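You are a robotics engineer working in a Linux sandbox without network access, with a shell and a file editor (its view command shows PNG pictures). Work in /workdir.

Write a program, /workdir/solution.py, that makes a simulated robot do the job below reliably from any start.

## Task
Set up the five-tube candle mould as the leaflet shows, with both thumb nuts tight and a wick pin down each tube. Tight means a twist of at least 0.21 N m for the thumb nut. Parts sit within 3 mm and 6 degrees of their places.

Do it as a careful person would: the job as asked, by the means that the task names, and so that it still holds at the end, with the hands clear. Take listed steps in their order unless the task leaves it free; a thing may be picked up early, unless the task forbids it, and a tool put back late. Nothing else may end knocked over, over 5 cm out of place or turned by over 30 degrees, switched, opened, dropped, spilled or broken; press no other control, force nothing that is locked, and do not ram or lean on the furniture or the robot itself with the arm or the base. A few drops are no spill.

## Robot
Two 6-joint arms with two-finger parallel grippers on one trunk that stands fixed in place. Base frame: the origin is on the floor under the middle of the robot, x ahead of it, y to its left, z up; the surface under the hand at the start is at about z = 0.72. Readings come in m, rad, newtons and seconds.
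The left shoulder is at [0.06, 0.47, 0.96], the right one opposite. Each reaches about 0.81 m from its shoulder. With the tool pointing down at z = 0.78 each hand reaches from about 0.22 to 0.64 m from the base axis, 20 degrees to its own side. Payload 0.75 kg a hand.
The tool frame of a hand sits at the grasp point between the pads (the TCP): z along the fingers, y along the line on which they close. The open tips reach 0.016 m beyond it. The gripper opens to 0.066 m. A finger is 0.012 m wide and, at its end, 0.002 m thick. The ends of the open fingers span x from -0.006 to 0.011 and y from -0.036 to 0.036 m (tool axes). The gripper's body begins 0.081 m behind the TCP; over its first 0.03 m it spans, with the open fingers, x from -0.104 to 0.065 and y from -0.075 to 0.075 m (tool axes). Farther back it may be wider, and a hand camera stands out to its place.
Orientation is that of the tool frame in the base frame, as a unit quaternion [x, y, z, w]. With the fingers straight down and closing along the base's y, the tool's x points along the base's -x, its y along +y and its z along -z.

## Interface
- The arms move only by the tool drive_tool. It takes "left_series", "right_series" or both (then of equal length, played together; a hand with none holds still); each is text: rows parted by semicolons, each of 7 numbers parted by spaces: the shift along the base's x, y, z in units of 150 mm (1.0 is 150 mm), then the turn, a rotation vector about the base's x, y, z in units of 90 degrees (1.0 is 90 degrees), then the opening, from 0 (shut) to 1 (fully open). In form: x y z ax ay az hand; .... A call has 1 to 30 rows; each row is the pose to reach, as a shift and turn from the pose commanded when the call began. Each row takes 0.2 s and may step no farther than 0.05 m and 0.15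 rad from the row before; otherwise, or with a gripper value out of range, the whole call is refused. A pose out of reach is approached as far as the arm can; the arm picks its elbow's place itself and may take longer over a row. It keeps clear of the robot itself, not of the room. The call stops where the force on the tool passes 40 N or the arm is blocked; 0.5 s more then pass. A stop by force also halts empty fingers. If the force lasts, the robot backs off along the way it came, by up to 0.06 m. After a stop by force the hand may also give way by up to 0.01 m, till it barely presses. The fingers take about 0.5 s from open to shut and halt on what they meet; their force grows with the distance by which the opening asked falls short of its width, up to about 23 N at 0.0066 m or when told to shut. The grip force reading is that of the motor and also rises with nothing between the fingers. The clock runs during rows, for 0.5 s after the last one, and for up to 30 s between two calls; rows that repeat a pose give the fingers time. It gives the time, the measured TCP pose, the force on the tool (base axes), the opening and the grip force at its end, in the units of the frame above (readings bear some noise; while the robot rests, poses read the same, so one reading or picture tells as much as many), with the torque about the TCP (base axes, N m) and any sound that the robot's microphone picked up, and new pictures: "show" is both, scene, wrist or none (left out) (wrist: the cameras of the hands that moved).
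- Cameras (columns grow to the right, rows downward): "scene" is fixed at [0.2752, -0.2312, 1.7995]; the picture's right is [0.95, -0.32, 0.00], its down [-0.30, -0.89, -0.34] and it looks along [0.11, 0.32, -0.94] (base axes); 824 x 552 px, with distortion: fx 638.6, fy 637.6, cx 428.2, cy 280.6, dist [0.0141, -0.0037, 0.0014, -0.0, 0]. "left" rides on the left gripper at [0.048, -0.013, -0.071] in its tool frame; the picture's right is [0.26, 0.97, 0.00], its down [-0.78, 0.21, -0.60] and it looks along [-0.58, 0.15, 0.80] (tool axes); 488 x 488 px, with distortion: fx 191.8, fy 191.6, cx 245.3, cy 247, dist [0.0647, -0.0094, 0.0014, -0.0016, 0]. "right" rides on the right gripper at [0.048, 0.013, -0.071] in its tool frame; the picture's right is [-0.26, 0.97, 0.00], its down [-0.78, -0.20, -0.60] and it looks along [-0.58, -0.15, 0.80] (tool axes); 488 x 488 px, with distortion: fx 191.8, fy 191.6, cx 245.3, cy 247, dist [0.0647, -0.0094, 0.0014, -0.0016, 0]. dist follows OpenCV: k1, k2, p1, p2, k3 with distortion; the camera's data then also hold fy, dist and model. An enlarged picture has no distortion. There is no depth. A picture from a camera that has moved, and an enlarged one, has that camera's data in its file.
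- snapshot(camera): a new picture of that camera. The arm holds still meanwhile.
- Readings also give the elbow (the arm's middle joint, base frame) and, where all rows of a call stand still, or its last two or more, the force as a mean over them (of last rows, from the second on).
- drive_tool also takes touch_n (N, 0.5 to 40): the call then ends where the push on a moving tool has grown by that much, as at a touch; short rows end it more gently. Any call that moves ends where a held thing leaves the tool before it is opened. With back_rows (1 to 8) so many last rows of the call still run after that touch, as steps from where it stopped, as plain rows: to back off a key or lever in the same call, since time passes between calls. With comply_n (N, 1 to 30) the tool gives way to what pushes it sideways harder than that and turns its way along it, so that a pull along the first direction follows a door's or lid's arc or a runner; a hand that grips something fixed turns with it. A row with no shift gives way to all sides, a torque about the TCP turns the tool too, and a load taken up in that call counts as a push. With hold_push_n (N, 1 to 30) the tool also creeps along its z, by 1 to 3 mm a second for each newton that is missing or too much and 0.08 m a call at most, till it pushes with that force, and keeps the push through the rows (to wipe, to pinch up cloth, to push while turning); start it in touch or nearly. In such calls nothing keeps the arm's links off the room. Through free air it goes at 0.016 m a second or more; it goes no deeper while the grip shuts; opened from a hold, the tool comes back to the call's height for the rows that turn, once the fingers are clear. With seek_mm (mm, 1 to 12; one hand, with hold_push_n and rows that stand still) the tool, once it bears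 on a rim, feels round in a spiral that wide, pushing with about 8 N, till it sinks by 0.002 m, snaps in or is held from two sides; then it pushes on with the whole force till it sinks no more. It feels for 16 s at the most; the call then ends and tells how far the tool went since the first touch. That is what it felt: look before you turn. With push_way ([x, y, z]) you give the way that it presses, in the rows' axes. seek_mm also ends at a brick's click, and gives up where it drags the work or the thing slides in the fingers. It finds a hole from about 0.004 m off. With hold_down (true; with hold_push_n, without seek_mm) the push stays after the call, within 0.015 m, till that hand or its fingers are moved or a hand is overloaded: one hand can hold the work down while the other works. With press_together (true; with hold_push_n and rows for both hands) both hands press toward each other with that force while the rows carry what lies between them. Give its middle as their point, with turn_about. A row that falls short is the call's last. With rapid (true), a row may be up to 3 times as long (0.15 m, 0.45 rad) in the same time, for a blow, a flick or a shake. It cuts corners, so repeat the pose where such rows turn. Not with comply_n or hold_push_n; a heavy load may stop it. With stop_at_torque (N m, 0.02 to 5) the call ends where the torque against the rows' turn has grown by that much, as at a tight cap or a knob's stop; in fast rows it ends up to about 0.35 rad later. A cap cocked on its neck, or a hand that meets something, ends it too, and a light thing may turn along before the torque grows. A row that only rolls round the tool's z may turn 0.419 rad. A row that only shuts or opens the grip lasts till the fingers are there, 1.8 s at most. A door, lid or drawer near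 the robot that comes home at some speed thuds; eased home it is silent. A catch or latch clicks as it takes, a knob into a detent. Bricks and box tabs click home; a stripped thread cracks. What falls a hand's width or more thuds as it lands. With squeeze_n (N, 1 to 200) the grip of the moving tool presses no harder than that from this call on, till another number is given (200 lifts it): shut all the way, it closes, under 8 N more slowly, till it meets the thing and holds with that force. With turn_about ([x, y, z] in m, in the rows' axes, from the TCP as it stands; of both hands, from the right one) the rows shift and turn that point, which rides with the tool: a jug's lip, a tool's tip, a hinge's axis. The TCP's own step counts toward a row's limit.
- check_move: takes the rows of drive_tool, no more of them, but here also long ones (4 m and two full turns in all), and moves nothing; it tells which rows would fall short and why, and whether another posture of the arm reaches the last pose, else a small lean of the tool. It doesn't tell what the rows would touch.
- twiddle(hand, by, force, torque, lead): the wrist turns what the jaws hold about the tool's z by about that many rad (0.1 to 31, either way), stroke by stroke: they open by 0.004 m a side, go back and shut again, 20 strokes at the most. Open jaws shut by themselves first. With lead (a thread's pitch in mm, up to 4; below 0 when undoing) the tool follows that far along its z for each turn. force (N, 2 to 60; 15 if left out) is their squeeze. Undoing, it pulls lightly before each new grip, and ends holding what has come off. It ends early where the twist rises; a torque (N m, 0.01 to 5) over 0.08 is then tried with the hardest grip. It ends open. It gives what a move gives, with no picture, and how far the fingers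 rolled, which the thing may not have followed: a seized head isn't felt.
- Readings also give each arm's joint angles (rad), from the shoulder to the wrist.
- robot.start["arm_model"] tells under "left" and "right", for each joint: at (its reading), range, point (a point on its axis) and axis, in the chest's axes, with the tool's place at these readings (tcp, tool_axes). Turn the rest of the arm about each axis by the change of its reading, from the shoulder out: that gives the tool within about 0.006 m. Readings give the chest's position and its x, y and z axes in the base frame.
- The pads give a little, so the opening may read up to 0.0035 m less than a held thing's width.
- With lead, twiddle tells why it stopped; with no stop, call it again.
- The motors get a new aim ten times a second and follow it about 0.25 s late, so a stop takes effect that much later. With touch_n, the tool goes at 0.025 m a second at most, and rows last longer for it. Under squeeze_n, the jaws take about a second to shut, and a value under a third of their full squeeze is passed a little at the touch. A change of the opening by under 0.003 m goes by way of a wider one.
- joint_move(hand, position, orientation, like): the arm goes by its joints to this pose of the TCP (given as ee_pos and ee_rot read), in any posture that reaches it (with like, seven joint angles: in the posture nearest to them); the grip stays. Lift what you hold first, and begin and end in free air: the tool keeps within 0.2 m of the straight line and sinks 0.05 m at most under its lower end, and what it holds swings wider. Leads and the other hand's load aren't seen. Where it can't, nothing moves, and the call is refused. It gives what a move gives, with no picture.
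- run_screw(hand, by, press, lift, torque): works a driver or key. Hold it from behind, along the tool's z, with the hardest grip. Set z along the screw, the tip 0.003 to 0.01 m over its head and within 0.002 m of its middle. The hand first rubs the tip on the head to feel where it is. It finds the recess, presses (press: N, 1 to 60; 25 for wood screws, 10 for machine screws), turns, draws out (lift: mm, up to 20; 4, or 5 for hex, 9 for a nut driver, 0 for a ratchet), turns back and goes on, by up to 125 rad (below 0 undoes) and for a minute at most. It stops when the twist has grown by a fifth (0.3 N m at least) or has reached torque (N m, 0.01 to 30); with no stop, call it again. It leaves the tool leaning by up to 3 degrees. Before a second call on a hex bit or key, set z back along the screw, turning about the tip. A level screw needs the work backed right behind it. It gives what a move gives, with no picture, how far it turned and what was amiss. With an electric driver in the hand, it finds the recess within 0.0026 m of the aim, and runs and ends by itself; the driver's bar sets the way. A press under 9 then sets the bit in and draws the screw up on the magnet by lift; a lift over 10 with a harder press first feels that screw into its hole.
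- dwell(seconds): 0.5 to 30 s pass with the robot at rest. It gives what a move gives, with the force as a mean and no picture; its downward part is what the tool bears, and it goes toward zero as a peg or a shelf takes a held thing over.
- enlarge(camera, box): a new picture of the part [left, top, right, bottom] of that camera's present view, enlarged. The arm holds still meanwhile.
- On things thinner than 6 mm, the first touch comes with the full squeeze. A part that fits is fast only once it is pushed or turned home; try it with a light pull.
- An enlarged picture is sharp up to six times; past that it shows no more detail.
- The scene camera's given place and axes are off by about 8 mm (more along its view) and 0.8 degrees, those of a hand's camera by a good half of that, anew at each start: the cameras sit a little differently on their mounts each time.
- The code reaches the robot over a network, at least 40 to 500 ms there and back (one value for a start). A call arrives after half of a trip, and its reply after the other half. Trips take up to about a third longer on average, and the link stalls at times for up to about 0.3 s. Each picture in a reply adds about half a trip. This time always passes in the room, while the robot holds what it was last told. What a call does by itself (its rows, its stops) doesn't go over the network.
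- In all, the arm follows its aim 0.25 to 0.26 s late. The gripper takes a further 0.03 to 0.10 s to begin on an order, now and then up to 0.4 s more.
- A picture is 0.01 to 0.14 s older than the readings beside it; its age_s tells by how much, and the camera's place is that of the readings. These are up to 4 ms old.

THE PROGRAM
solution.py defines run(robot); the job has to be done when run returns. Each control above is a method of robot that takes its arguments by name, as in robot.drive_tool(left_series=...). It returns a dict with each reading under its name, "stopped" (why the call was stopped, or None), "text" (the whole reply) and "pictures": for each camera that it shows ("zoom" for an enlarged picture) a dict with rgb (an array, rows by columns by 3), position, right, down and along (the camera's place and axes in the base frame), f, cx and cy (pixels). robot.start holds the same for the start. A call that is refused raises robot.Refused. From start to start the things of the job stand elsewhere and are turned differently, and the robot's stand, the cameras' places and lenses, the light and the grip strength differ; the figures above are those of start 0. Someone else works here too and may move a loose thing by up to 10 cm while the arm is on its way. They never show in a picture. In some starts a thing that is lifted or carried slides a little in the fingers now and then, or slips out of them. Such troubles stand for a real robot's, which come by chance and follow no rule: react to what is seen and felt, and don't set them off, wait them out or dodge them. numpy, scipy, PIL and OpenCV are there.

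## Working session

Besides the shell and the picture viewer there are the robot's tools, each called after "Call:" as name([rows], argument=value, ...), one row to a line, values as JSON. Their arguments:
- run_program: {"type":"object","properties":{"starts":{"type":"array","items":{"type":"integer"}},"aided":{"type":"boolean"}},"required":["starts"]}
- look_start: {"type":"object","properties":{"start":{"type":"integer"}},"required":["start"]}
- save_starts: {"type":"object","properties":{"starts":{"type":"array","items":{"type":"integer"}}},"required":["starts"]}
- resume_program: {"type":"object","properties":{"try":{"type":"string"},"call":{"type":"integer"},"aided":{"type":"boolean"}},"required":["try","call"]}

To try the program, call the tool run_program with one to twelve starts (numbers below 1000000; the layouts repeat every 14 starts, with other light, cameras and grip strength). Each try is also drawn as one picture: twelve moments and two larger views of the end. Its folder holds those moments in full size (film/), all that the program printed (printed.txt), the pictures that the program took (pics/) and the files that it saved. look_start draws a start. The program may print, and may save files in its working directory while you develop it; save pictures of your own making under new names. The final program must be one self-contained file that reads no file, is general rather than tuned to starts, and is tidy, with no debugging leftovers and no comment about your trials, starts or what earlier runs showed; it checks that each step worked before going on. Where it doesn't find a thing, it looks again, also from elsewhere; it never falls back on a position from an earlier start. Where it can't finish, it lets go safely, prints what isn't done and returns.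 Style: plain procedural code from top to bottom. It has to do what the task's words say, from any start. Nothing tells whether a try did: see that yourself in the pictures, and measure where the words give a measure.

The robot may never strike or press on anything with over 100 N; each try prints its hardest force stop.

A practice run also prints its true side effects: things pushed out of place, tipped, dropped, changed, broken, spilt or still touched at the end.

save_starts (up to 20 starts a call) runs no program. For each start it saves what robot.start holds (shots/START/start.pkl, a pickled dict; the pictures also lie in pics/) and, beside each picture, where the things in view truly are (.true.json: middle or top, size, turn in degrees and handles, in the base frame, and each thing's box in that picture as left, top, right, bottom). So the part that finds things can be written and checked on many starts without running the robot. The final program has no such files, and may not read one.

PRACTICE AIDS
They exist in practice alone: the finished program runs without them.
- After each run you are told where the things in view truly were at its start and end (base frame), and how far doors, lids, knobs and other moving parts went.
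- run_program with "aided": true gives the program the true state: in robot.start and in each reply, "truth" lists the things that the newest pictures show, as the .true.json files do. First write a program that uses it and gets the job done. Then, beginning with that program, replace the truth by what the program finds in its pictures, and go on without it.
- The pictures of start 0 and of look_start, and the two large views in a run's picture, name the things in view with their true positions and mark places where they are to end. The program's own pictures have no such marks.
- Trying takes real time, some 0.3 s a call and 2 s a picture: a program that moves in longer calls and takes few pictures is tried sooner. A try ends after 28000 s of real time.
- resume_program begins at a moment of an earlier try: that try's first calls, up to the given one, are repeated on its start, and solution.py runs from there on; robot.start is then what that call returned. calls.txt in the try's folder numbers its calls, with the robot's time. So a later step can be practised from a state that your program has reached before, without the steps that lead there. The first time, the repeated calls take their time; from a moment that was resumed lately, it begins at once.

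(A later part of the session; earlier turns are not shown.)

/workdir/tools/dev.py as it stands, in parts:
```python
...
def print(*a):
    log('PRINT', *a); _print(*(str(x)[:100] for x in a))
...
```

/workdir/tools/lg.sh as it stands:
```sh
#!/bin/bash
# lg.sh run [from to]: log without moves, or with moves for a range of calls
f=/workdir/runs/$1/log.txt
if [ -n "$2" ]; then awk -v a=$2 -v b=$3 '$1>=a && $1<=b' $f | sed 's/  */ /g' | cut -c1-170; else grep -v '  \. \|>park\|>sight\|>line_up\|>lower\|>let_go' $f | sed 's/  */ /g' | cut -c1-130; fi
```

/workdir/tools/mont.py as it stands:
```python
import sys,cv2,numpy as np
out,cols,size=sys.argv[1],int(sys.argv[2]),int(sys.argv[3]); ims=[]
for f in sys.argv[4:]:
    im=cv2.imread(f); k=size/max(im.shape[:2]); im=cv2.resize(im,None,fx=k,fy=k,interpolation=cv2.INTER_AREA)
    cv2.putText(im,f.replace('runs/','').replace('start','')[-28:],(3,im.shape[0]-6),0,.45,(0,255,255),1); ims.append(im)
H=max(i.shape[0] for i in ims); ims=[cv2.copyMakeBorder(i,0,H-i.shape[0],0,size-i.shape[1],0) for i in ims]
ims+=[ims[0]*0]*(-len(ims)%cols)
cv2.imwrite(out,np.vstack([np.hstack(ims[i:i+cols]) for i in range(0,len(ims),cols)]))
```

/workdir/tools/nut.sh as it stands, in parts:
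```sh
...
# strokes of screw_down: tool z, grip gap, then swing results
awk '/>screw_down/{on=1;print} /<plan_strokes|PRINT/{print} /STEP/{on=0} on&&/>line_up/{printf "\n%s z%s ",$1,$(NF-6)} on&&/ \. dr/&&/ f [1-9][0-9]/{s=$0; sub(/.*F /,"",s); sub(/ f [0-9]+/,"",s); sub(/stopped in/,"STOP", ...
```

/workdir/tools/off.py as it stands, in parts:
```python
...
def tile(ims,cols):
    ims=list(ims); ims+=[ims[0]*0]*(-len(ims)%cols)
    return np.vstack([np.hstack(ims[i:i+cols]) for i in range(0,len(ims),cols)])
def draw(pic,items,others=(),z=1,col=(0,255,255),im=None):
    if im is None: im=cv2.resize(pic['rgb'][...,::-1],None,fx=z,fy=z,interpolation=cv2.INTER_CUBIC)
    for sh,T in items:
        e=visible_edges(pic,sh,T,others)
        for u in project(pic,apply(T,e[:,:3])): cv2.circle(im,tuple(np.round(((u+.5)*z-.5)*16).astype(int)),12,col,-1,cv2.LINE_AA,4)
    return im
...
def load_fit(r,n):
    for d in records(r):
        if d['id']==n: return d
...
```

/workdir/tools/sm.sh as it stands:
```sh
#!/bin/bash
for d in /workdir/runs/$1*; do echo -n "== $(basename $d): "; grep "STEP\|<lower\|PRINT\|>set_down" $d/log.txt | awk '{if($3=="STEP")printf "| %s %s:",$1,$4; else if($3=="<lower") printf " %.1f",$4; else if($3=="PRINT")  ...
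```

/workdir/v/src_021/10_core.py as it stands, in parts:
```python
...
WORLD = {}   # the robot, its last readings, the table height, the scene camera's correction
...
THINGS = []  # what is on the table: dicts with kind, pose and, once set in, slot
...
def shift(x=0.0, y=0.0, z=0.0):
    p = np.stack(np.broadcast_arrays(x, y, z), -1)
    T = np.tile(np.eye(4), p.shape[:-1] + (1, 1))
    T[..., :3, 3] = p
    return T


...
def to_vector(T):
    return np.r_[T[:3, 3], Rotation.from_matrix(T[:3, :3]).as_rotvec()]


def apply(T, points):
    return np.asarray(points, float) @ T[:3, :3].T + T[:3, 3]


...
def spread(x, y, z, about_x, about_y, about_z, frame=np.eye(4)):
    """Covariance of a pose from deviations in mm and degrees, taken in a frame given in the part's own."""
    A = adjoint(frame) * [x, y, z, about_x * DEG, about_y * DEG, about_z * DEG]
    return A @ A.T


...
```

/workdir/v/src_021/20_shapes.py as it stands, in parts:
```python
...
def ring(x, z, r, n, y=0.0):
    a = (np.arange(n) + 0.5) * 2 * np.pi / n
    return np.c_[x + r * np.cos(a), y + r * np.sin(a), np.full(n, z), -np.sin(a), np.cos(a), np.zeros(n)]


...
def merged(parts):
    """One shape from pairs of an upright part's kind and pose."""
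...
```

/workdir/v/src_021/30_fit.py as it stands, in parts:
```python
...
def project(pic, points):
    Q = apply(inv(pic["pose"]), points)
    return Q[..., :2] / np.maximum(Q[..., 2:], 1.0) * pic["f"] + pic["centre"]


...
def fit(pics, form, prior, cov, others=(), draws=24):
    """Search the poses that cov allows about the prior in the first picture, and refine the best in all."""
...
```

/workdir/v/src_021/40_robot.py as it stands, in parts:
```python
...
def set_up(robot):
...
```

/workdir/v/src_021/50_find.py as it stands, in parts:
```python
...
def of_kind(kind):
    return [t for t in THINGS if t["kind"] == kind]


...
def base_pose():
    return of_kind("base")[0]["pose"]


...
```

View /tmp/m.png

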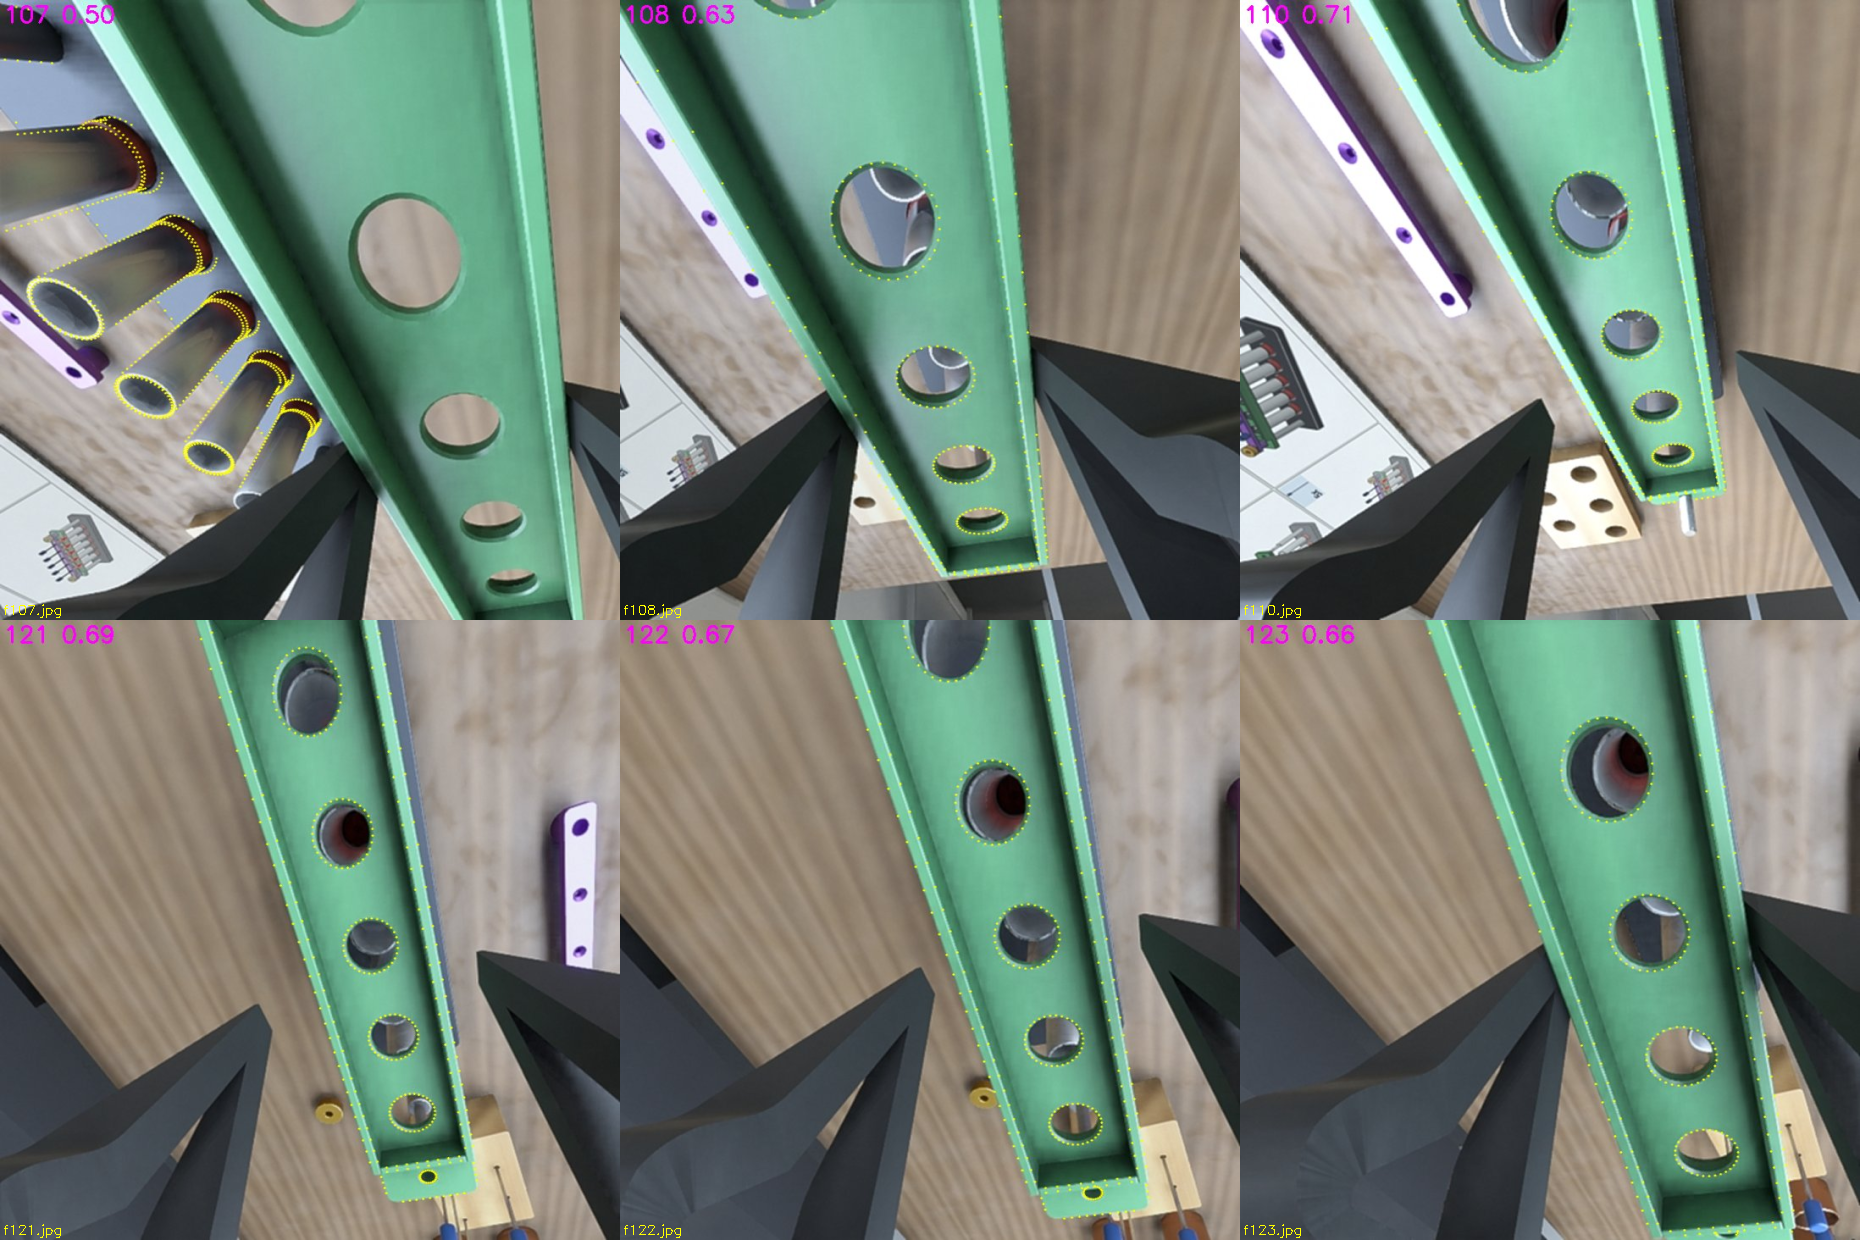

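```bash
cd /workdir; cat tools/off.py; cat > /tmp/t4.py <<'E'
exec(open('/workdir/tools/off.py').read())
import types
set_up(types.SimpleNamespace(start=pickle.load(open('shots/0/start.pkl','rb'))))
ims=[]
for n in ('0508','0557'):
    pic,things,table=pickle.load(open('runs/021_start53/o%s.pkl'%n,'rb'))
    THINGS[:]=things; WORLD['table']=table
    B=base_pose(); print('base',to_vector(B)*[1,1,1,57.3,57.3,57.3])
    t=of_kind('trough')[0]
    L=inv(B)@t['pose']; print(apply(L,[(-120,0,0),(120,0,0)]))
    for t in of_kind('tube'): print('tube',apply(t['seat'],[(0,0,0),(0,0,80)]).round(1).ravel())
    for x in (-120,120):
        c=project(pic,apply(B,[x,0,148])).astype(int)
        im=pic['rgb'][c[1]-50:c[1]+50,c[0]-50:c[0]+50,::-1]; im=cv2.resize(im,None,fx=6,fy=6,interpolation=cv2.INTER_CUBIC)
        for u in project(pic,apply(B,ring(x,148,3,24)[:,:3])): cv2.circle(im,tuple(int(v) for v in (u-c+50.5)*6),1,(0,255,255),-1)
        ims.append(im)
cv2.imwrite('/tmp/m.png',np.vstack([np.hstack(ims[:2]),np.hstack(ims[2:])]))
E
python3 /tmp/t4.py
```

```text
import os
os.environ['OMP_NUM_THREADS']=os.environ['OPENBLAS_NUM_THREADS']='1'
import glob,pickle,time,sys,json
exec(compile(''.join(open(f).read() for f in sorted(glob.glob('/workdir/src/*.py'))),'solution.py','exec'))
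np.set_printoptions(precision=2,suppress=True,linewidth=200)
def tile(ims,cols):
    ims=list(ims); ims+=[ims[0]*0]*(-len(ims)%cols)
    return np.vstack([np.hstack(ims[i:i+cols]) for i in range(0,len(ims),cols)])
def draw(pic,items,others=(),z=1,col=(0,255,255),im=None):
    if im is None: im=cv2.resize(pic['rgb'][...,::-1],None,fx=z,fy=z,interpolation=cv2.INTER_CUBIC)
    for sh,T in items:
        e=visible_edges(pic,sh,T,others)
        for u in project(pic,apply(T,e[:,:3])): cv2.circle(im,tuple(np.round(((u+.5)*z-.5)*16).astype(int)),12,col,-1,cv2.LINE_AA,4)
    return im
def records(r):
    f=open('/workdir/runs/'+r+'/fits.pkl','rb'); i=0
    while 1:
        try: d=pickle.load(f)
        except Exception: break
        i+=1; d['id']=i; yield d
def load_fit(r,n):
    for d in records(r):
        if d['id']==n: return d
def crop(pic,pts,size=380,m=12):
    u=project(pic,pts); c=(u.min(0)+u.max(0))/2; h=np.ptp(u,axis=0).max()/2+m; s=size/(2*h)
    M=np.array([[s,0,-(c[0]-h)*s],[0,s,-(c[1]-h)*s]])
    return dict({k:v for k,v in pic.items() if k!='smooth'},rgb=cv2.warpAffine(pic['rgb'],M,(size,size),flags=cv2.INTER_CUBIC),f=pic['f']*s,centre=(pic['centre']-(c-h))*s)
base [438.66 -45.77 720.44   0.     0.    89.65]
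[[-94.87 137.51   0.99]
 [144.27 157.77   1.05]]
tube [-79.8  -0.9  28.  -80.4  -1.  108. ]
tube [-41.4  -1.5  28.  -41.4   0.1 108. ]
tube [ 78.9  -1.2  28.   79.5  -1.3 108. ]
tube [ -1.6  -2.1  28.   -1.1  -2.4 108. ]
tube [ 37.9  -1.7  28.   38.7  -0.4 108. ]
base [437.98 -45.9  720.78   0.     0.    90.01]
[[-117.64   -0.16  146.87]
 [ 119.19    0.13  108.  ]]
tube [-79.8  -0.9  28.  -80.4  -1.  108. ]
tube [-41.4  -1.5  28.  -41.4   0.1 108. ]
tube [ 78.9  -1.2  28.   79.5  -1.3 108. ]
tube [ -1.6  -2.1  28.   -1.1  -2.4 108. ]
tube [ 37.9  -1.7  28.   38.7  -0.4 108. ]
```

View /tmp/m.png

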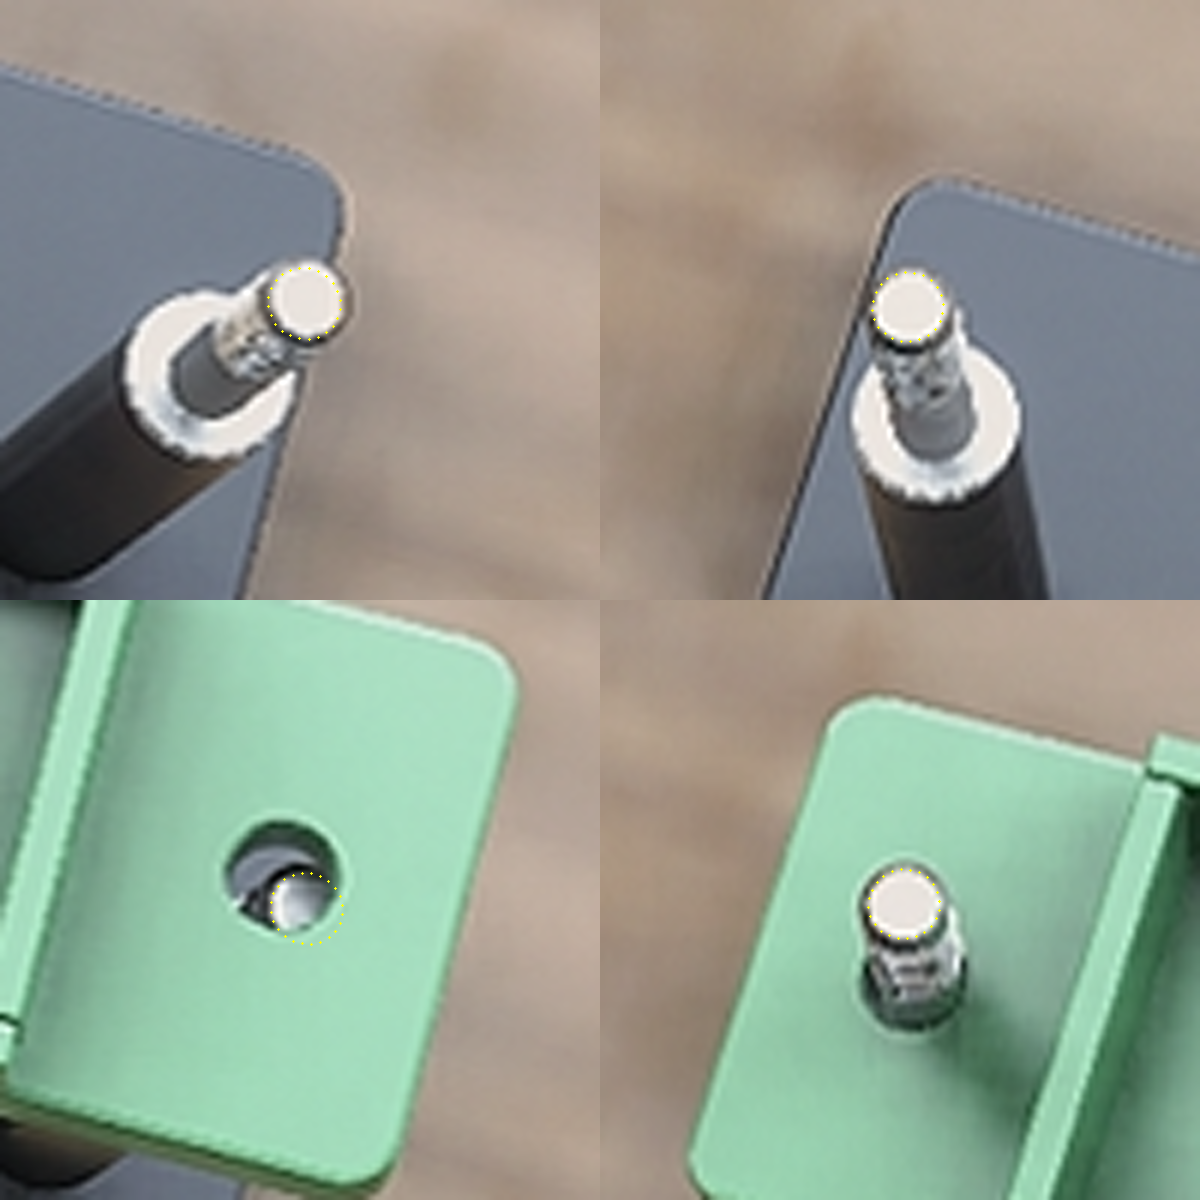

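```bash
cd /workdir; for s in 52 54 55 56 58 60 61 62; do echo == $s; grep "PRINT" runs/021_start$s/log.txt | cut -c1-110; done; tools/sm.sh 021 | cut -c1-700
```

```text
== 52
 590  908.5 PRINT Setback: the nut does not go in
 681 1044.6 PRINT Setback: the nut does not go in
1415 2235.0 PRINT The mould is set up.
== 54
 533  790.0 PRINT Setback: the bar has left the fingers
 878 1344.5 PRINT Setback: the nut does not go in
1480 2274.2 PRINT The mould is set up.
== 55
 749 1252.9 PRINT Setback: the right hand does not get to its place
 768 1276.4 PRINT Setback: the right hand does not get to its place
 913 1549.8 PRINT Setback: the mould is not where it was
 969 1642.7 PRINT Setback: the right hand does not get to its place
1434 2341.4 PRINT The mould is set up.
== 56
  91  170.8 PRINT Setback: the seal is not where it was
 353  589.9 PRINT Setback: the tube is not where it was
1530 2465.7 PRINT Setback: the left hand does not get to its place
1847 2948.2 PRINT The mould is set up.
== 58
 658 1002.2 PRINT Setback: the nut does not get tight
1280 1990.6 PRINT Setback: the pin does not sit in its place
1545 2387.3 PRINT The mould is set up.
== 60
 547  775.5 PRINT Setback: the nut has left the fingers
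 844 1235.7 PRINT Setback: the nut has left the fingers
1321 1992.9 PRINT The mould is set up.
== 61
 290  595.3 PRINT Setback: the bar is not where it was
 541 1024.5 PRINT Setback: the bar can't be made out in the fingers
 555 1044.5 PRINT Setback: the bar can't be made out in the fingers
 568 1060.9 PRINT Setback: the bar can't be made out in the fingers
 603 1121.5 PRINT Setback: the bar is not where it was
1467 2711.8 PRINT The mould is set up.
== 62
 162  275.8 PRINT Setback: the seal is not where it was
 976 1588.5 PRINT Setback: the pin has left the fingers
1154 1861.5 PRINT Setback: the pin does not sit in its place
1175 1888.7 PRINT Setback: the pin has left the fingers
1412 2244.1 PRINT Setback: the mould is not where it was
1444 2281.5 PRINT Setback: the mould is not where it was
1523 2388.9 PRINT The mould is set up.
== 021_start52: | 61 seal: -0.2| 88 seal: -1.1| 124 seal: -1.6| 154 seal: -0.5| 189 seal: -0.3 (down) 0.6| 256 tube: -0.1| 287 tube: -0.4| 321 tube: -0.8| 351 tube: -0.6| 387 tube: -0.9| 431 trough: 0.7| 482 bar: -0.4| 528 nut: 5.8 6.0 5.7 ! (down) 1.5| 612 nut: 6.1 5.6 5.4 ! (down) 2.1| 703 nut: 0.9| 910 nut: 6.3 1.1| 1161 pin: -16.4 -1.1 (down)| 1213 pin: -10.1 -0.6 (down)| 1267 pin: -12.9 -0.5 (down)| 1316 pin: -18.6 -0.8 (down)| 1367 pin: -13.8 -1.2 (down) !
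== 021_start53: | 62 seal: -0.8| 94 seal: 7.0 5.4 -1.9| 168 seal: -1.2| 202 seal: 0.5| 234 seal: 1.2| 285 tube: -0.1| 316 tube: 0.8| 348 tube: 1.0| 383 tube: 0.9| 413 tube: ! (down) -0.8| 467 tube: -0.5| 508 trough: 32.0 !| 557 trough: ! ! ! ! ! ! ! (down) ! (down) ! (down) ! (down) ! (down) ! (down) ! !
== 021_start54: | 61 seal: -1.1| 96 seal: -1.2| 129 seal: -1.0| 162 seal: -0.3| 197 seal: -0.5 (down) -0.9 (down) 0.6| 297 tube: -0.7| 331 tube: -0.3| 359 tube: -0.2| 396 tube: -0.8| 427 tube: -0.6| 470 trough: 1.0| 520 bar: !| 549 bar: 1.5| 597 nut: 1.5| 813 nut: 2.2 2.5 2.4 ! (down) 2.3| 905 nut: 0.4| 1135 pin: -17.9 -0.7 (down)| 1189 pin: -14.2 -0.6 (down)| 1244 pin: -13.8 5.9 4.5 1.1 (down)| 1331 pin: -16.9 -0.1 (down)| 1379 pin: -10.9 -0.2 (down)| 1429 pin: -10.1 1.4 (down) !
== 021_start55: | 61 seal: -0.7| 91 seal: -1.0| 124 seal: -0.0| 157 seal: -0.8| 185 seal: -0.4 (down) -0.0| 251 tube: -0.6| 283 tube: -0.3| 311 tube: 0.0| 339 tube: 0.4| 373 tube: -0.3| 419 trough: 0.2| 468 bar: 0.1| 521 nut: -0.1| 713 nut: 0.2 !| 761 nut: !| 780 nut: !| 925 nut: !| 981 nut:| 1061 pin: -10.2 0.0 (down)| 1117 pin: -10.5 -1.0 (down)| 1167 pin: -15.9 -1.9 (down)| 1218 pin: -13.4 0.3 (down)| 1273 pin: -11.6 0.9 (down)| 1331 pin: -13.3 -1.5 (down)| 1384 pin: -18.9 -0.7 (down) !
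== 021_start56: | 58 seal: -0.7| 87 seal: !| 104 seal: -0.5| 137 seal: 2.8 0.1| 183 seal: -0.8| 216 seal: -0.6 (down) 2.1 (down) 3.1| 319 tube: -0.5| 349 tube: ! (down) 1.3 (down) 1.9 (down) -0.4| 514 tube: 12.3 1.1| 566 tube: 0.8| 597 tube: -0.1| 634 tube: (down) 0.0| 658 tube: -0.0| 703 trough: -0.5| 753 bar: 0.1| 805 nut: 0.5| 991 nut: 6.5 0.7| 1313 pin: 1.9 4.7 0.7 (down)| 1396 pin: -14.9 -2.2 (down)| 1447 pin: -17.0 -1.0 (down)| 1500 pin: ! -13.3 4.0 2.7 (down)| 1596 pin: -16.2 -0.1 (down)| 1650 pin: -10.2 0.0 (down)| 1702 pin: -11.1 4.1 23.2 -0.8 (down)| 1793 pin: -12.6 -0.5 (down) !
== 021_start57: | 61 seal: -0.4| 88 seal: -0.1| 118 seal: -0.6| 151 seal: 0.1| 180 seal: 0.9 (down) 0.8| 250 tube: 0.1| 281 tube: 0.2| 315 tube: -0.1| 351 tube: 1.9| 386 tube: 0.1| 427 trough: 1.0| 474 bar: -0.1| 521 nut: 0.5| 728 nut: 5.8 -0.2| 991 pin: -15.7 0.1 (down)| 1038 pin: -13.7 -0.8 (down)| 1085 pin: -8.3 -0.4 (down)| 1133 pin: -14.4 -2.0 (down)| 1185 pin: -13.3 -1.4 (down) !
== 021_start58: | 59 seal: -0.5| 89 seal: -0.8| 117 seal: -0.7| 151 seal: 0.4| 179 seal: -0.6| 222 tube: -1.6| 255 tube: -0.5| 285 tube: -0.8| 317 tube: -0.1| 345 tube: -0.5| 389 trough: 0.4| 435 bar: -0.3| 484 nut: -9.6 !| 669 nut:| 708 nut: 1.0| 937 pin: -16.8 4.1 1.0 (down)| 1010 pin: -15.3 -0.9 (down)| 1060 pin: -2.8 5.7 5.1 1.6 (down)| 1167 pin: -11.7 0.1 (down)| 1220 pin: -13.8 0.9 (down) !| 1290 pin: -11.0 -0.2 (down)| 1342 pin: -6.0 4.8 0.2 (down)| 1423 pin: -11.1 -0.8 (down)| 1474 pin: -16.4 6.2 0.9 (down) !
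== 021_start59: | 54 seal: -0.2| 83 seal: 0.3| 121 seal: -0.3| 153 seal: 0.1| 184 seal: -1.1 (down) -0.7| 253 tube: -1.5| 282 tube: -0.8| 313 tube: 0.2| 353 tube: 0.6| 390 tube: 0.1| 433 trough: 1.4| 485 bar: 0.8| 530 nut: 0.3| 719 nut: 1.8| 946 pin: -9.1 -0.1 (down)| 995 pin: -12.4 -0.1 (down)| 1042 pin: -12.9 -1.2 (down)| 1093 pin: -10.9 -2.7 (down)| 1145 pin: -8.8 -2.2 (down) !
== 021_start60: | 63 seal: -1.1| 90 seal: -0.9| 124 seal: -0.8| 156 seal: -0.1| 184 seal: -0.7 (down) -2.0| 251 tube: -0.3| 279 tube: -0.4| 316 tube: -0.6| 355 tube: -0.1| 391 tube: -0.9| 439 trough: 0.7| 488 bar: -0.1| 534 nut: !| 562 nut: 1.6| 828 nut: !| 860 nut: 1.6| 1061 pin: -5.1 -0.8 (down)| 1120 pin: -14.8 1.6 (down)| 1170 pin: -21.4 0.7 (down)| 1221 pin: -9.6 -0.9 (down)| 1269 pin: -12.9 0.6 (down) !
== 021_start61: | 63 seal: 1.6| 101 seal: 0.8| 134 seal: -0.5| 165 seal: (down) 0.3| 188 seal: -0.2| 220 seal: (down) 0.8| 244 seal: 0.9 !| 304 tube: -0.1| 334 tube: -0.0| 365 tube: -0.1| 400 tube: -0.4| 430 tube: -0.6| 477 trough: 0.9| 527 bar: ! (down) ! (down) ! (down) 20.6| 599 bar: ! (down) 0.9| 664 bar: 1.0| 712 nut: 4.7 -1.1| 948 nut: 0.1| 1006 nut: 0.8| 1230 pin: -13.2 -1.3 (down)| 1277 pin: -16.9 -1.3 (down)| 1324 pin: -10.2 0.4 (down)| 1372 pin: -9.5 -1.1 (down)| 1419 pin: -11.1 -1.7 (down) !
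== 021_start62: | 60 seal: -0.7| 92 seal: -0.2| 125 seal: -1.1| 158 seal: !| 176 seal: 0.3| 210 seal: -0.2 (down) -0.8| 281 tube: -0.4| 309 tube: -0.3| 338 tube: -0.2| 375 tube: -0.6| 407 tube: -0.4| 448 trough: -0.1| 496 bar: 0.2| 544 nut: 1.0| 723 nut: 5.8 0.5| 965 pin: !| 992 pin: -16.8 1.6 (down)| 1041 pin: -10.4 -1.3 (down)| 1090 pin: -18.6 3.9 (down) !| 1165 pin: !| 1190 pin: -14.8 0.6 (down)| 1242 pin: -14.6 0.6 (down)| 1300 pin: -14.3 5.8 4.6 2.4 (down)| 1381 pin: -11.8 ! -9.3 ! -0.9| 1475 pin: -17.4 -0.8 (down) !
== 021_start63: | 60 seal: -0.6| 91 seal: -0.8| 126 seal: 0.1| 168 seal: -0.1| 201 seal: -0.5 (down) -2.2| 274 tube: -0.2| 304 tube: 11.2 0.3| 351 tube: 0.4| 389 tube: 0.8| 424 tube: -0.4| 465 trough: 0.6| 520 bar: -0.4| 564 nut: -0.1| 766 nut: 0.3| 972 pin: -13.2 1.4 (down)| 1019 pin: -8.9 1.4 (down)| 1065 pin: -14.9 -0.1 (down)| 1113 pin: -13.0 0.5 (down)| 1159 pin: -16.5 0.7 (down) !
```

```bash
cd /workdir; tools/lg.sh 021_start52 528 562 | cut -c1-140
```

```text
 528 801.6 >find_mould {}
 528 801.6 STOCK gone new missing []
 528 801.6 SET ba0.54/144 tr0.73/242 ba0.74/272 se0.00/0 se0.00/0 se0.00/0 se0.00/0 se0.00/0 tu0.00/0 tu0.00/0 tu0.00/0 tu0.00/0 tu0.00/0
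 528 801.6 STEP nut
 528 801.6 >take right nut@[ 432. -287. 720.] [ 433.8 -287.3 740. ]/4
 528 801.6 >park left
 529 810.8 . dr r [ 434.7 -285.5 911. ] e [ 0.9 1.8 -1.1] [-0. 0.2 -0.1] F [-8. -3. 0.] Mz -0.01 g 42.3 f 0 
 530 812.9 . dr r [ 436.4 -286.2 791.8] e [2.6 1.1 1.7] [ 0.1 -0. -0.1] F [1. 1. 3.] Mz 0.05 g 42.3 f 0 
 531 812.9 fit f110 score 0.59 n 104 d [ 1.2 1.7 1.1 -0. 0. -3.1]
 532 814.7 . dr r [ 435.1 -286.1 763.6] e [-0.1 -0.3 0.4] [ 0.1 -0.1 -0.3] F [1. 0. 3.] Mz -0.06 g 42.3 f 0 
 533 814.7 fit f111 score 0.60 n 104 d [-0.3 -0. 0.6 -0.1 0.1 -0.1]
 533 814.7 >line_up right [ 435. -285.8 741.7]/4 ([ 3. 0. 10.]) 0 1.00 [-0. 0. 1.]
 534 816.4 . dr r [ 434.8 -285.3 751.2] e [-0.3 0.5 -0.5] [ 0.1 -0.1 0.3] F [-4. -3. 3.] Mz -0.01 g 42.3 f 0 
 535 818.1 . dr r [ 434.8 -284.9 742.3] e [ 0.1 0.4 -0. ] [0. 0. 0.1] F [-5. -2. 4.] Mz -0.08 g 42.3 f 0 
 536 819.4 . dr r [ 434.9 -285.1 742.1] e [ 0.1 0.2 -0.2] [ 0. 0. -0.1] F [-4. -2. 3.] Mz 0.0 g 25.8 f 32 
 537 821.2 . dr r [ 433.6 -286.1 764.5] e [-1.4 -0.2 -2.2] [-0. 0.3 0.3] F [ 5. 3. -6.] Mz -0.04 g 25.8 f 33 
 537 821.2 >sight_held right
 538 821.2 fit f112 score 0.74 n 76 d [-0.4 -0.2 1.1 -0.3 1.4 -0.1]
 538 821.2 >set_in right -120
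 539 824.0 . dr r [ 432.4 -288.1 914.1] e [-1.2 -2. -0.9] [-0.3 -0.2 -0.5] F [ 2. 1. -4.] Mz -0.08 g 25.8 f 33 
 540 827.8 . dr r [360.5 -55.4 915.9] e [ 1.5 -0.4 1.1] [-0.1 0.1 0. ] F [ -6. -10. -1.] Mz -0.06 g 25.8 f 33 
 540 827.8 >sight_held right
 541 827.8 fit f113 score 0.64 n 75 d [-0.1 -0.1 0. -0. 0.3 -0.1]
 541 827.8 >sight_seat right -120 [359.1 -54.9 875.1]/6
 542 828.9 . dr r [359.6 -54.6 910.2] e [ 0.7 0.4 -0.4] [0. 0.1 0. ] F [ 7. 10. -2.] Mz -0.03 g 25.8 f 33 
 542 828.9 >sight_mould right [358.7 -56.9 869.2]/0
 543 828.9 fit f114 score 0.57 n 302 d [ 0.4 -0.2 0.3 -0.1 -0. -0.1]
 543 828.9 >sight_held right
 544 828.9 fit f115 score 0.66 n 77 d [-0. 0. 0. 0.1 0.1 -0.1]
 544 828.9 >line_up right [358.7 -54.5 883.3]/6 [[ 4.04 -0.19 19.05]] 8.00 0.50
 545 831.1 . dr r [358.6 -54.2 903.4] e [-0. 0.2 2.1] [ 0.2 -0.1 0.1] F [1. 0. 2.] Mz -0.02 g 25.8 f 33 
 546 832.8 . dr r [357.9 -53.8 891.5] e [-0.8 0.4 -0.1] [ 0. -0. 0.] F [1. 1. 3.] Mz -0.02 g 25.8 f 33 
 547 833.7 . dr r [358.2 -54.5 889.9] e [-0.3 -0.1 -1.6] [ 0. 0.1 -0. ] F [2. 1. 3.] Mz -0.1 g 25.8 f 33 
 547 833.7 >lower right [358.7 -54.5 883.3]/6 [[ 4.04 -0.19 19.05]] (10 1.50)
 548 835.2 . dr r [358.5 -54.3 889.4] e [0.3 0.2 3.5] [ 0.1 -0.2 0. ] F [-3. -3. 4.] Mz -0.1 g 26.1 f 32 
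 549 836.1 . dr r [358.9 -53.8 889.2] e [0.4 0.5 2.3] [ 0.1 -0.1 0.1] F [-0. -0. 7.] Mz -0.06 g 26.1 f 33 
 550 839.1 . dr r [359.3 -52.6 889.1] e [ 0.4 1.2 -0.1] [ 0.3 -0.4 0.2] F [-4. -5. 6.] Mz 0.06 g 25.2 f 30 
 551 842.2 . dr r [359.4 -52.3 889.1] e [0.1 0.3 0. ] [ 0.2 0.1 -0.1] F [-0. -2. 6.] Mz -0.08 g 25.2 f 30 
 552 845.3 . dr r [357.4 -51. 889.1] e [-2. 1.3 -0.1] [-0.1 0.2 0.3] F [-4. -6. 5.] Mz -0.01 g 25.2 f 30 
 553 848.4 . dr r [357.1 -51.3 889. ] e [-0.3 -0.3 -0.1] [-0.4 -0.3 0.2] F [ 3. 4. 10.] Mz 0.07 g 25.2 f 30 
 554 851.4 . dr r [356.4 -51.8 889.1] e [-0.8 -0.4 0.2] [-0.2 0.1 0.1] F [-2. -2. 6.] Mz 0.14 g 25.2 f 30 
 554 851.4 <lower 5.78
 555 852.8 . dr r [359.2 -56.5 896.5] e [ 0.5 -2. -6.3] [-0.4 0.5 -0.3] F [ 1. 2. -4.] Mz 0.03 g 25.2 f 30 
 555 852.8 >sight_seat right -120 [359.1 -54.9 875.1]/6
 556 853.7 . dr r [360.1 -55.7 910.3] e [ 1.4 -1.2 -0.5] [ 0.3 -0.2 -0.4] F [ 1. 2. -5.] Mz 0.03 g 25.2 f 30 
 556 853.7 >sight_mould right [358.4 -56.5 869.5]/0
 557 853.7 fit f116 score 0.57 n 289 d [ 0. 0.1 -0. -0.1 0. 0. ]
 557 853.7 >sight_held right
 558 853.7 fit f117 score 0.64 n 75 d [-0.5 -0.1 0.3 -0.1 0.5 -0.1]
 558 853.7 >line_up right [358.4 -54. 883.1]/7 [[ 4.5 -0.19 18.71]] 8.00 0.50
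 559 855.9 . dr r [359.7 -53.9 903.9] e [1.4 0.1 2.8] [-0. -0.2 0. ] F [-0. 1. 4.] Mz -0.06 g 25.2 f 29 
 560 857.6 . dr r [357.9 -53.9 892.4] e [-0.8 0. -0.1] [-0.2 0.1 0.1] F [ 1. -0. 2.] Mz -0.06 g 25.2 f 30 
 561 858.4 . dr r [357.7 -54.2 891.4] e [-0.6 -0.3 -0.3] [-0.1 0.2 -0. ] F [-2. -1. 3.] Mz -0.09 g 25.2 f 30 
 562 859.3 . dr r [358.3 -53.4 889.5] e [-0. 0.5 -2. ] [ 0.3 -0.1 0.1] F [1. 2. 3.] Mz -0.05 g 25.2 f 30 
 562 859.3 >lower right [358.4 -54. 883.1]/7 [[ 4.5 -0.19 18.71]] (10 1.50)
```

```bash
cd /workdir; tools/lg.sh 021_start52 | awk '$1>=556 && $1<=745' | grep -v "SET\|find_mould" | cut -c1-100; cd runs/021_start52; python3 /workdir/tools/mont.py /tmp/m.png 3 620 f114.jpg f115.jpg f117.jpg
```

```text
 557 853.7 fit f116 score 0.57 n 289 d [ 0. 0.1 -0. -0.1 0. 0. ]
 558 853.7 fit f117 score 0.64 n 75 d [-0.5 -0.1 0.3 -0.1 0.5 -0.1]
 569 877.0 <lower 6.05
 572 879.3 fit f118 score 0.56 n 303 d [-0.1 -0.6 0.2 -0.1 -0. 0. ]
 573 879.3 fit f119 score 0.63 n 74 d [ 0.1 -0. -0. 0. -0.1 -0.1]
 589 907.0 <lower 5.67
 590 908.5 PRINT Setback: the nut does not go in
 590 908.5 >survey
 602 913.3 STOCK gone new missing []
 602 913.3 >put_down right
 602 913.3 >set_down right [ 265. -170. 720.4]/0
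 604 921.2 fit f120 score 0.62 n 73 d [-0.3 0.1 0.1 -0.2 1.2 -0.2]
 609 929.8 <lower 1.49
 612 933.7 STEP nut
 612 933.7 >take right nut@[ 436. -236. 720.] [ 437.4 -236.5 740.4]/8
 616 941.3 fit f121 score 0.61 n 104 d [ 1.4 1.2 1. 0. 0. -0.2]
 618 943.2 fit f122 score 0.59 n 104 d [ 0.1 0.2 0.6 -0. 0.1 -0.4]
 625 951.6 fit f123 score 0.70 n 80 d [-0.9 0.4 0.8 0.4 1.2 0. ]
 625 951.6 >set_in right -120
 628 959.0 fit f124 score 0.65 n 82 d [-0.4 0.1 0.2 0.5 0.5 0.1]
 630 960.1 fit f125 score 0.58 n 296 d [ 0.1 -0.2 -0.4 -0.1 0.1 -0.1]
 631 960.1 fit f126 score 0.66 n 83 d [ 0. -0. -0. 0. -0.1 0. ]
 650 990.8 <lower 6.11
 653 993.1 fit f127 score 0.59 n 297 d [ 0. -0.3 -0.1 -0.1 0.1 0. ]
 654 993.1 fit f128 score 0.63 n 82 d [-0.1 0.1 0.1 0.5 -0.1 0. ]
 664 1016.2 <lower 5.59
 667 1018.5 fit f129 score 0.59 n 295 d [-0.4 -0.3 0.1 -0.1 0.1 0. ]
 668 1018.5 fit f130 score 0.69 n 84 d [ 0. 0. -0.1 0.4 1. -0.2]
 680 1043.1 <lower 5.39
 681 1044.6 PRINT Setback: the nut does not go in
 681 1044.6 >survey
 693 1049.3 STOCK gone new missing []
 693 1049.3 >put_down right
 693 1049.3 >set_down right [ 340. -195. 720.4]/0
 695 1057.1 fit f131 score 0.77 n 79 d [-0.7 0.6 0.7 1.4 2.8 -0.1]
 700 1065.7 <lower 2.07
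 703 1070.0 STEP nut
 703 1070.0 >take right nut@[ 340. -194. 723.] [ 344.2 -191.5 741.7]/8
 707 1077.2 fit f132 score 0.64 n 102 d [ 0.1 -0.4 -0.1 0. 0.1 -1.1]
 709 1079.1 fit f133 score 0.61 n 102 d [ 0. 0.1 0. 0.1 0.1 -0.1]
 715 1086.5 fit f134 score 0.65 n 82 d [ 0.2 -0.1 0. 0.5 0.8 0.1]
 715 1086.5 >set_in right -120
 718 1094.6 fit f135 score 0.63 n 83 d [ 0.1 0. 0.5 -0.3 -0.1 0.1]
 720 1095.7 fit f136 score 0.66 n 243 d [-0.4 -0.7 0.6 -0.3 0.1 -0. ]
 721 1095.7 fit f137 score 0.66 n 83 d [ 0.2 -0.2 0.5 -1.3 -4. 0.1]
 731 1112.1 <lower 0.87
 734 1117.5 >screw_down nut@[359. -56. 866.] -120
 734 1117.5 >plan_strokes -120
 734 1117.5 <plan_strokes (right [-0. 0. 20.]/0 8.03 3.14)
 737 1122.2 fit f138 score 0.71 n 431 d [-0.1 -1. -0.6 -0.3 0.1 -0.1]
 738 1122.2 fit f139 score 0.59 n 104 d [-1. -1.1 -1.2 0.5 -0.7 -8.3]
```

View /tmp/m.png

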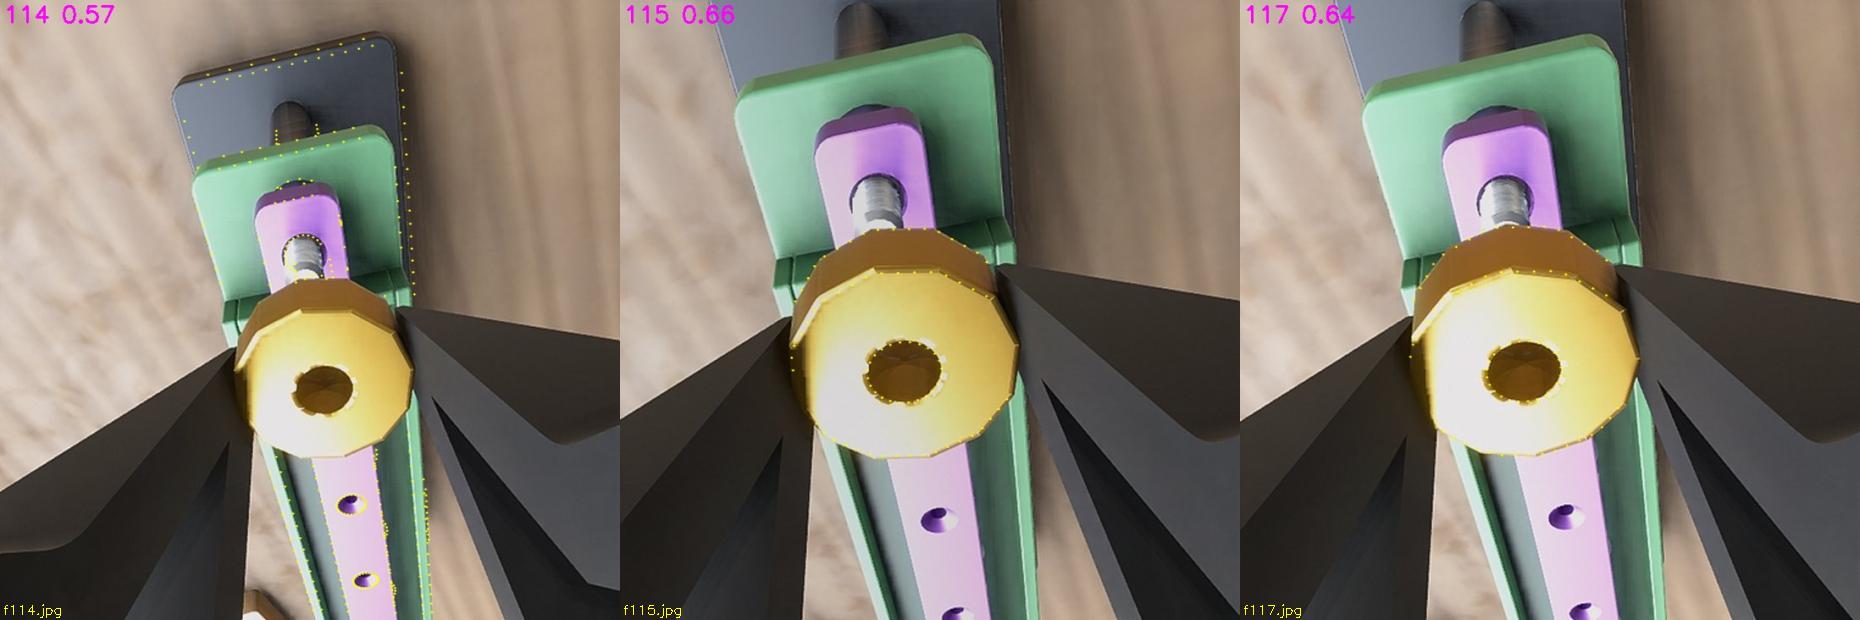

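```bash
cd /workdir; for s in 52 54 55 56 57 58 59 60 61 62 63; do echo -n "$s "; grep "THING \(trough\|bar\)" runs/021_start$s/log.txt | sed 's/.*THING \([a-z]*\).*\] \[/\1 [/; s/  */ /g' | tr '\n' ' '; echo; grep CAL runs/021_start$s/log.txt | sed 's/  */ /g' | cut -d' ' -f4- ; done
```

```text
52 trough [ -1.4 -1.2 102.6 0.1 -0.2 0.1] bar [ -1.5 -1.3 112.6 0.1 -0.1 0.1] 
left [-1.17 -0.04 -0.17 3.23 -0.48 0.14] [-2.86 3.92 13.64 0.13 -0.18 -0.2 ]
right [ 0.05 -0.35 0.26 -0.21 -1.08 1.21] [-4.24 2.89 1.53 0.05 0.61 -0.19]
54 trough [ -1.3 -0.7 102.6 0.2 -0.2 -0.1] bar [ -1.4 -0.5 112.6 0.1 -0.5 -179.9] 
left [-0.09 -0.02 -0.14 1.14 -0.72 -2.32] [ 2.82 1.6 0.84 0.71 -0.32 -0.07]
right [ 1.14 0.08 0.1 -3.49 -0.98 -2.54] [-0.81 3.22 4.64 0.42 -0.23 0.1 ]
55 trough [ -0.1 -0.1 102.6 0.1 0.1 -179.7] bar [ -0.1 -0. 112.6 0.2 0.4 0.2] 
left [ 1.48 0.41 -0.75 -2.43 0.82 -3.63] [ 2.22 0.87 -4.3 0.52 0.01 -0.46]
right [ 0.02 0.08 0.05 -1.67 2.26 -0.37] [-5.15 1.53 3.01 -0.15 -0.04 0.08]
56 trough [ -0.5 -1.2 102.6 0. 0.4 -179.9] bar [ -0.1 -0.4 112.6 -0.6 0.1 0.3] 
left [ 2.52 0.5 -0.74 -5.26 -2.64 1.99] [ 2.52 -5.1 -0. 0.05 -0.29 0.06]
right [-0.65 -0.45 0.04 0.74 -0.28 -2.45] [ 0.7 -2.56 3.84 0.54 0.24 -0.3 ]
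57 trough [ -0.8 -0.9 102.6 -0.2 -0.2 0. ] bar [ -1.7 -1.2 112.6 0.1 -1.1 -180. ] 
left [-1.28 0.03 -0.34 3.83 0.12 1.97] [ 0.94 -0.53 1.16 -0.21 0.02 -0.22]
right [-0.01 0.31 -0.53 -1.11 1.22 1.75] [ 1.67 4.18 -2.58 -0.08 -0.2 -0.02]
58 trough [ -0.3 0.2 102.6 -0.1 -0.3 -0. ] bar [ -0.6 -0.5 112.6 0.5 -1.4 -179.9] 
left [-0.91 -0.1 0.01 2.99 -0.2 -3.56] [ 0.06 4.57 -6.11 0.06 0.05 0.52]
right [-0.79 -0.29 0.55 1.41 0.31 -1.89] [ -0.41 0.41 -11.91 0.04 -0.08 0.14]
59 trough [ 0. -1. 102.6 -0.1 -0.1 -0. ] bar [ -1.4 -0.2 112.6 0.1 0.2 179.7] 
left [-0.72 -0.29 0.14 2.76 -0.22 2.44] [ 3.54 -0.24 -3.66 0.02 -0.03 0.23]
right [-0.99 -0.04 0.31 1.44 0.65 -0.17] [-1.7 -0.45 -2.76 -0.24 -0.21 0.28]
60 trough [ -0.9 0.1 102.6 0.2 0. -179.8] bar [ -0.5 0.1 112.6 0.1 -1. -179.9] 
left [ 0.97 -0.03 0.16 -3.05 0.17 3.01] [ 3.96 -1.62 8.32 0.23 -0.28 -0.1 ]
right [-0.3 -0.31 0.13 1.71 -0.27 -0.84] [-0.66 0.85 0.24 0.09 0.14 0.39]
61 trough [ -1.6 -0.5 102.6 0.3 -0.3 0.4] bar [ -1. 0.2 112.6 0.8 1.2 -179.8] 
left [-0.33 -0.09 0.03 -0.05 0.26 -0.22] [-0.34 -0.36 0.71 -0.44 0.21 0.06]
right [-1.55 -0.46 0.48 4.74 -1.22 -0.06] [ 1.91 2.66 4.93 0.13 -0.44 0.12]
62 trough [ -0.3 -1.4 102.6 0.1 0.2 -0.1] bar [ -0.4 -0.7 112.6 -0.3 -0.4 -180. ] 
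left [ 1.34 0.32 -0.57 -4.03 0.99 0.52] [-0.66 1.9 5.72 0. 0.06 -0.64]
right [ 1.03 0.32 -0.46 -2.24 0.04 2.45] [-1.26 0.46 4.94 0.25 -0.31 -0.37]
63 trough [ -0.2 -0.1 102.6 0. -0. -0. ] bar [ -0.6 -0. 112.6 0.6 -0.6 0.1] 
left [ 0.04 0.2 -0.28 1.65 -2.65 -0.13] [-5.74 -4.4 2.44 0.11 -0.39 0.31]
right [ 0.32 0.41 -0.19 -3.67 0.31 1.7 ] [ 1.57 2.48 7.89 0.39 -0.32 -0.04]
```

```bash
cd /workdir; cat > /tmp/t5.py <<'E'
exec(open('/workdir/tools/off.py').read())
v6=lambda T:to_vector(T)*[1,1,1,57.3,57.3,57.3]
ims=[]
for n in (114,125,136):
    d=load_fit('021_start52',n); pic=d['pic']; P=d['result']['pose']
    nom=merged([('base',np.eye(4)),('trough',shift(z=102.6)),('bar',shift(z=112.6))])
    r=fit([pic],nom,P,spread(2,2,1,.7,.7,.6,shift(-120,0,140)),d['others'])
    print(n,d['result']['score'],r['score'],v6(inv(P@shift(-120,0,148))@r['pose']@shift(-120,0,148)))
    if n!=125: ims+=[draw(pic,[(d['form'],P)],d['others'],1.8,(0,0,255)),draw(pic,[(nom,r['pose'])],d['others'],1.8,(0,0,255))]
cv2.imwrite('/tmp/m.png',tile(ims,2))
E
python3 /tmp/t5.py
```

```text
114 0.5696383316534468 0.6965110932905182 [-1.49 -1.5   0.05 -0.2   0.04  0.14]
125 0.5770429672053482 0.679722104191826 [-1.39 -1.51 -0.23 -0.06 -0.02  0.11]
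136 0.6590420187526801 0.720165776472825 [-1.05 -1.51 -0.29  0.1   0.02  0.13]
```

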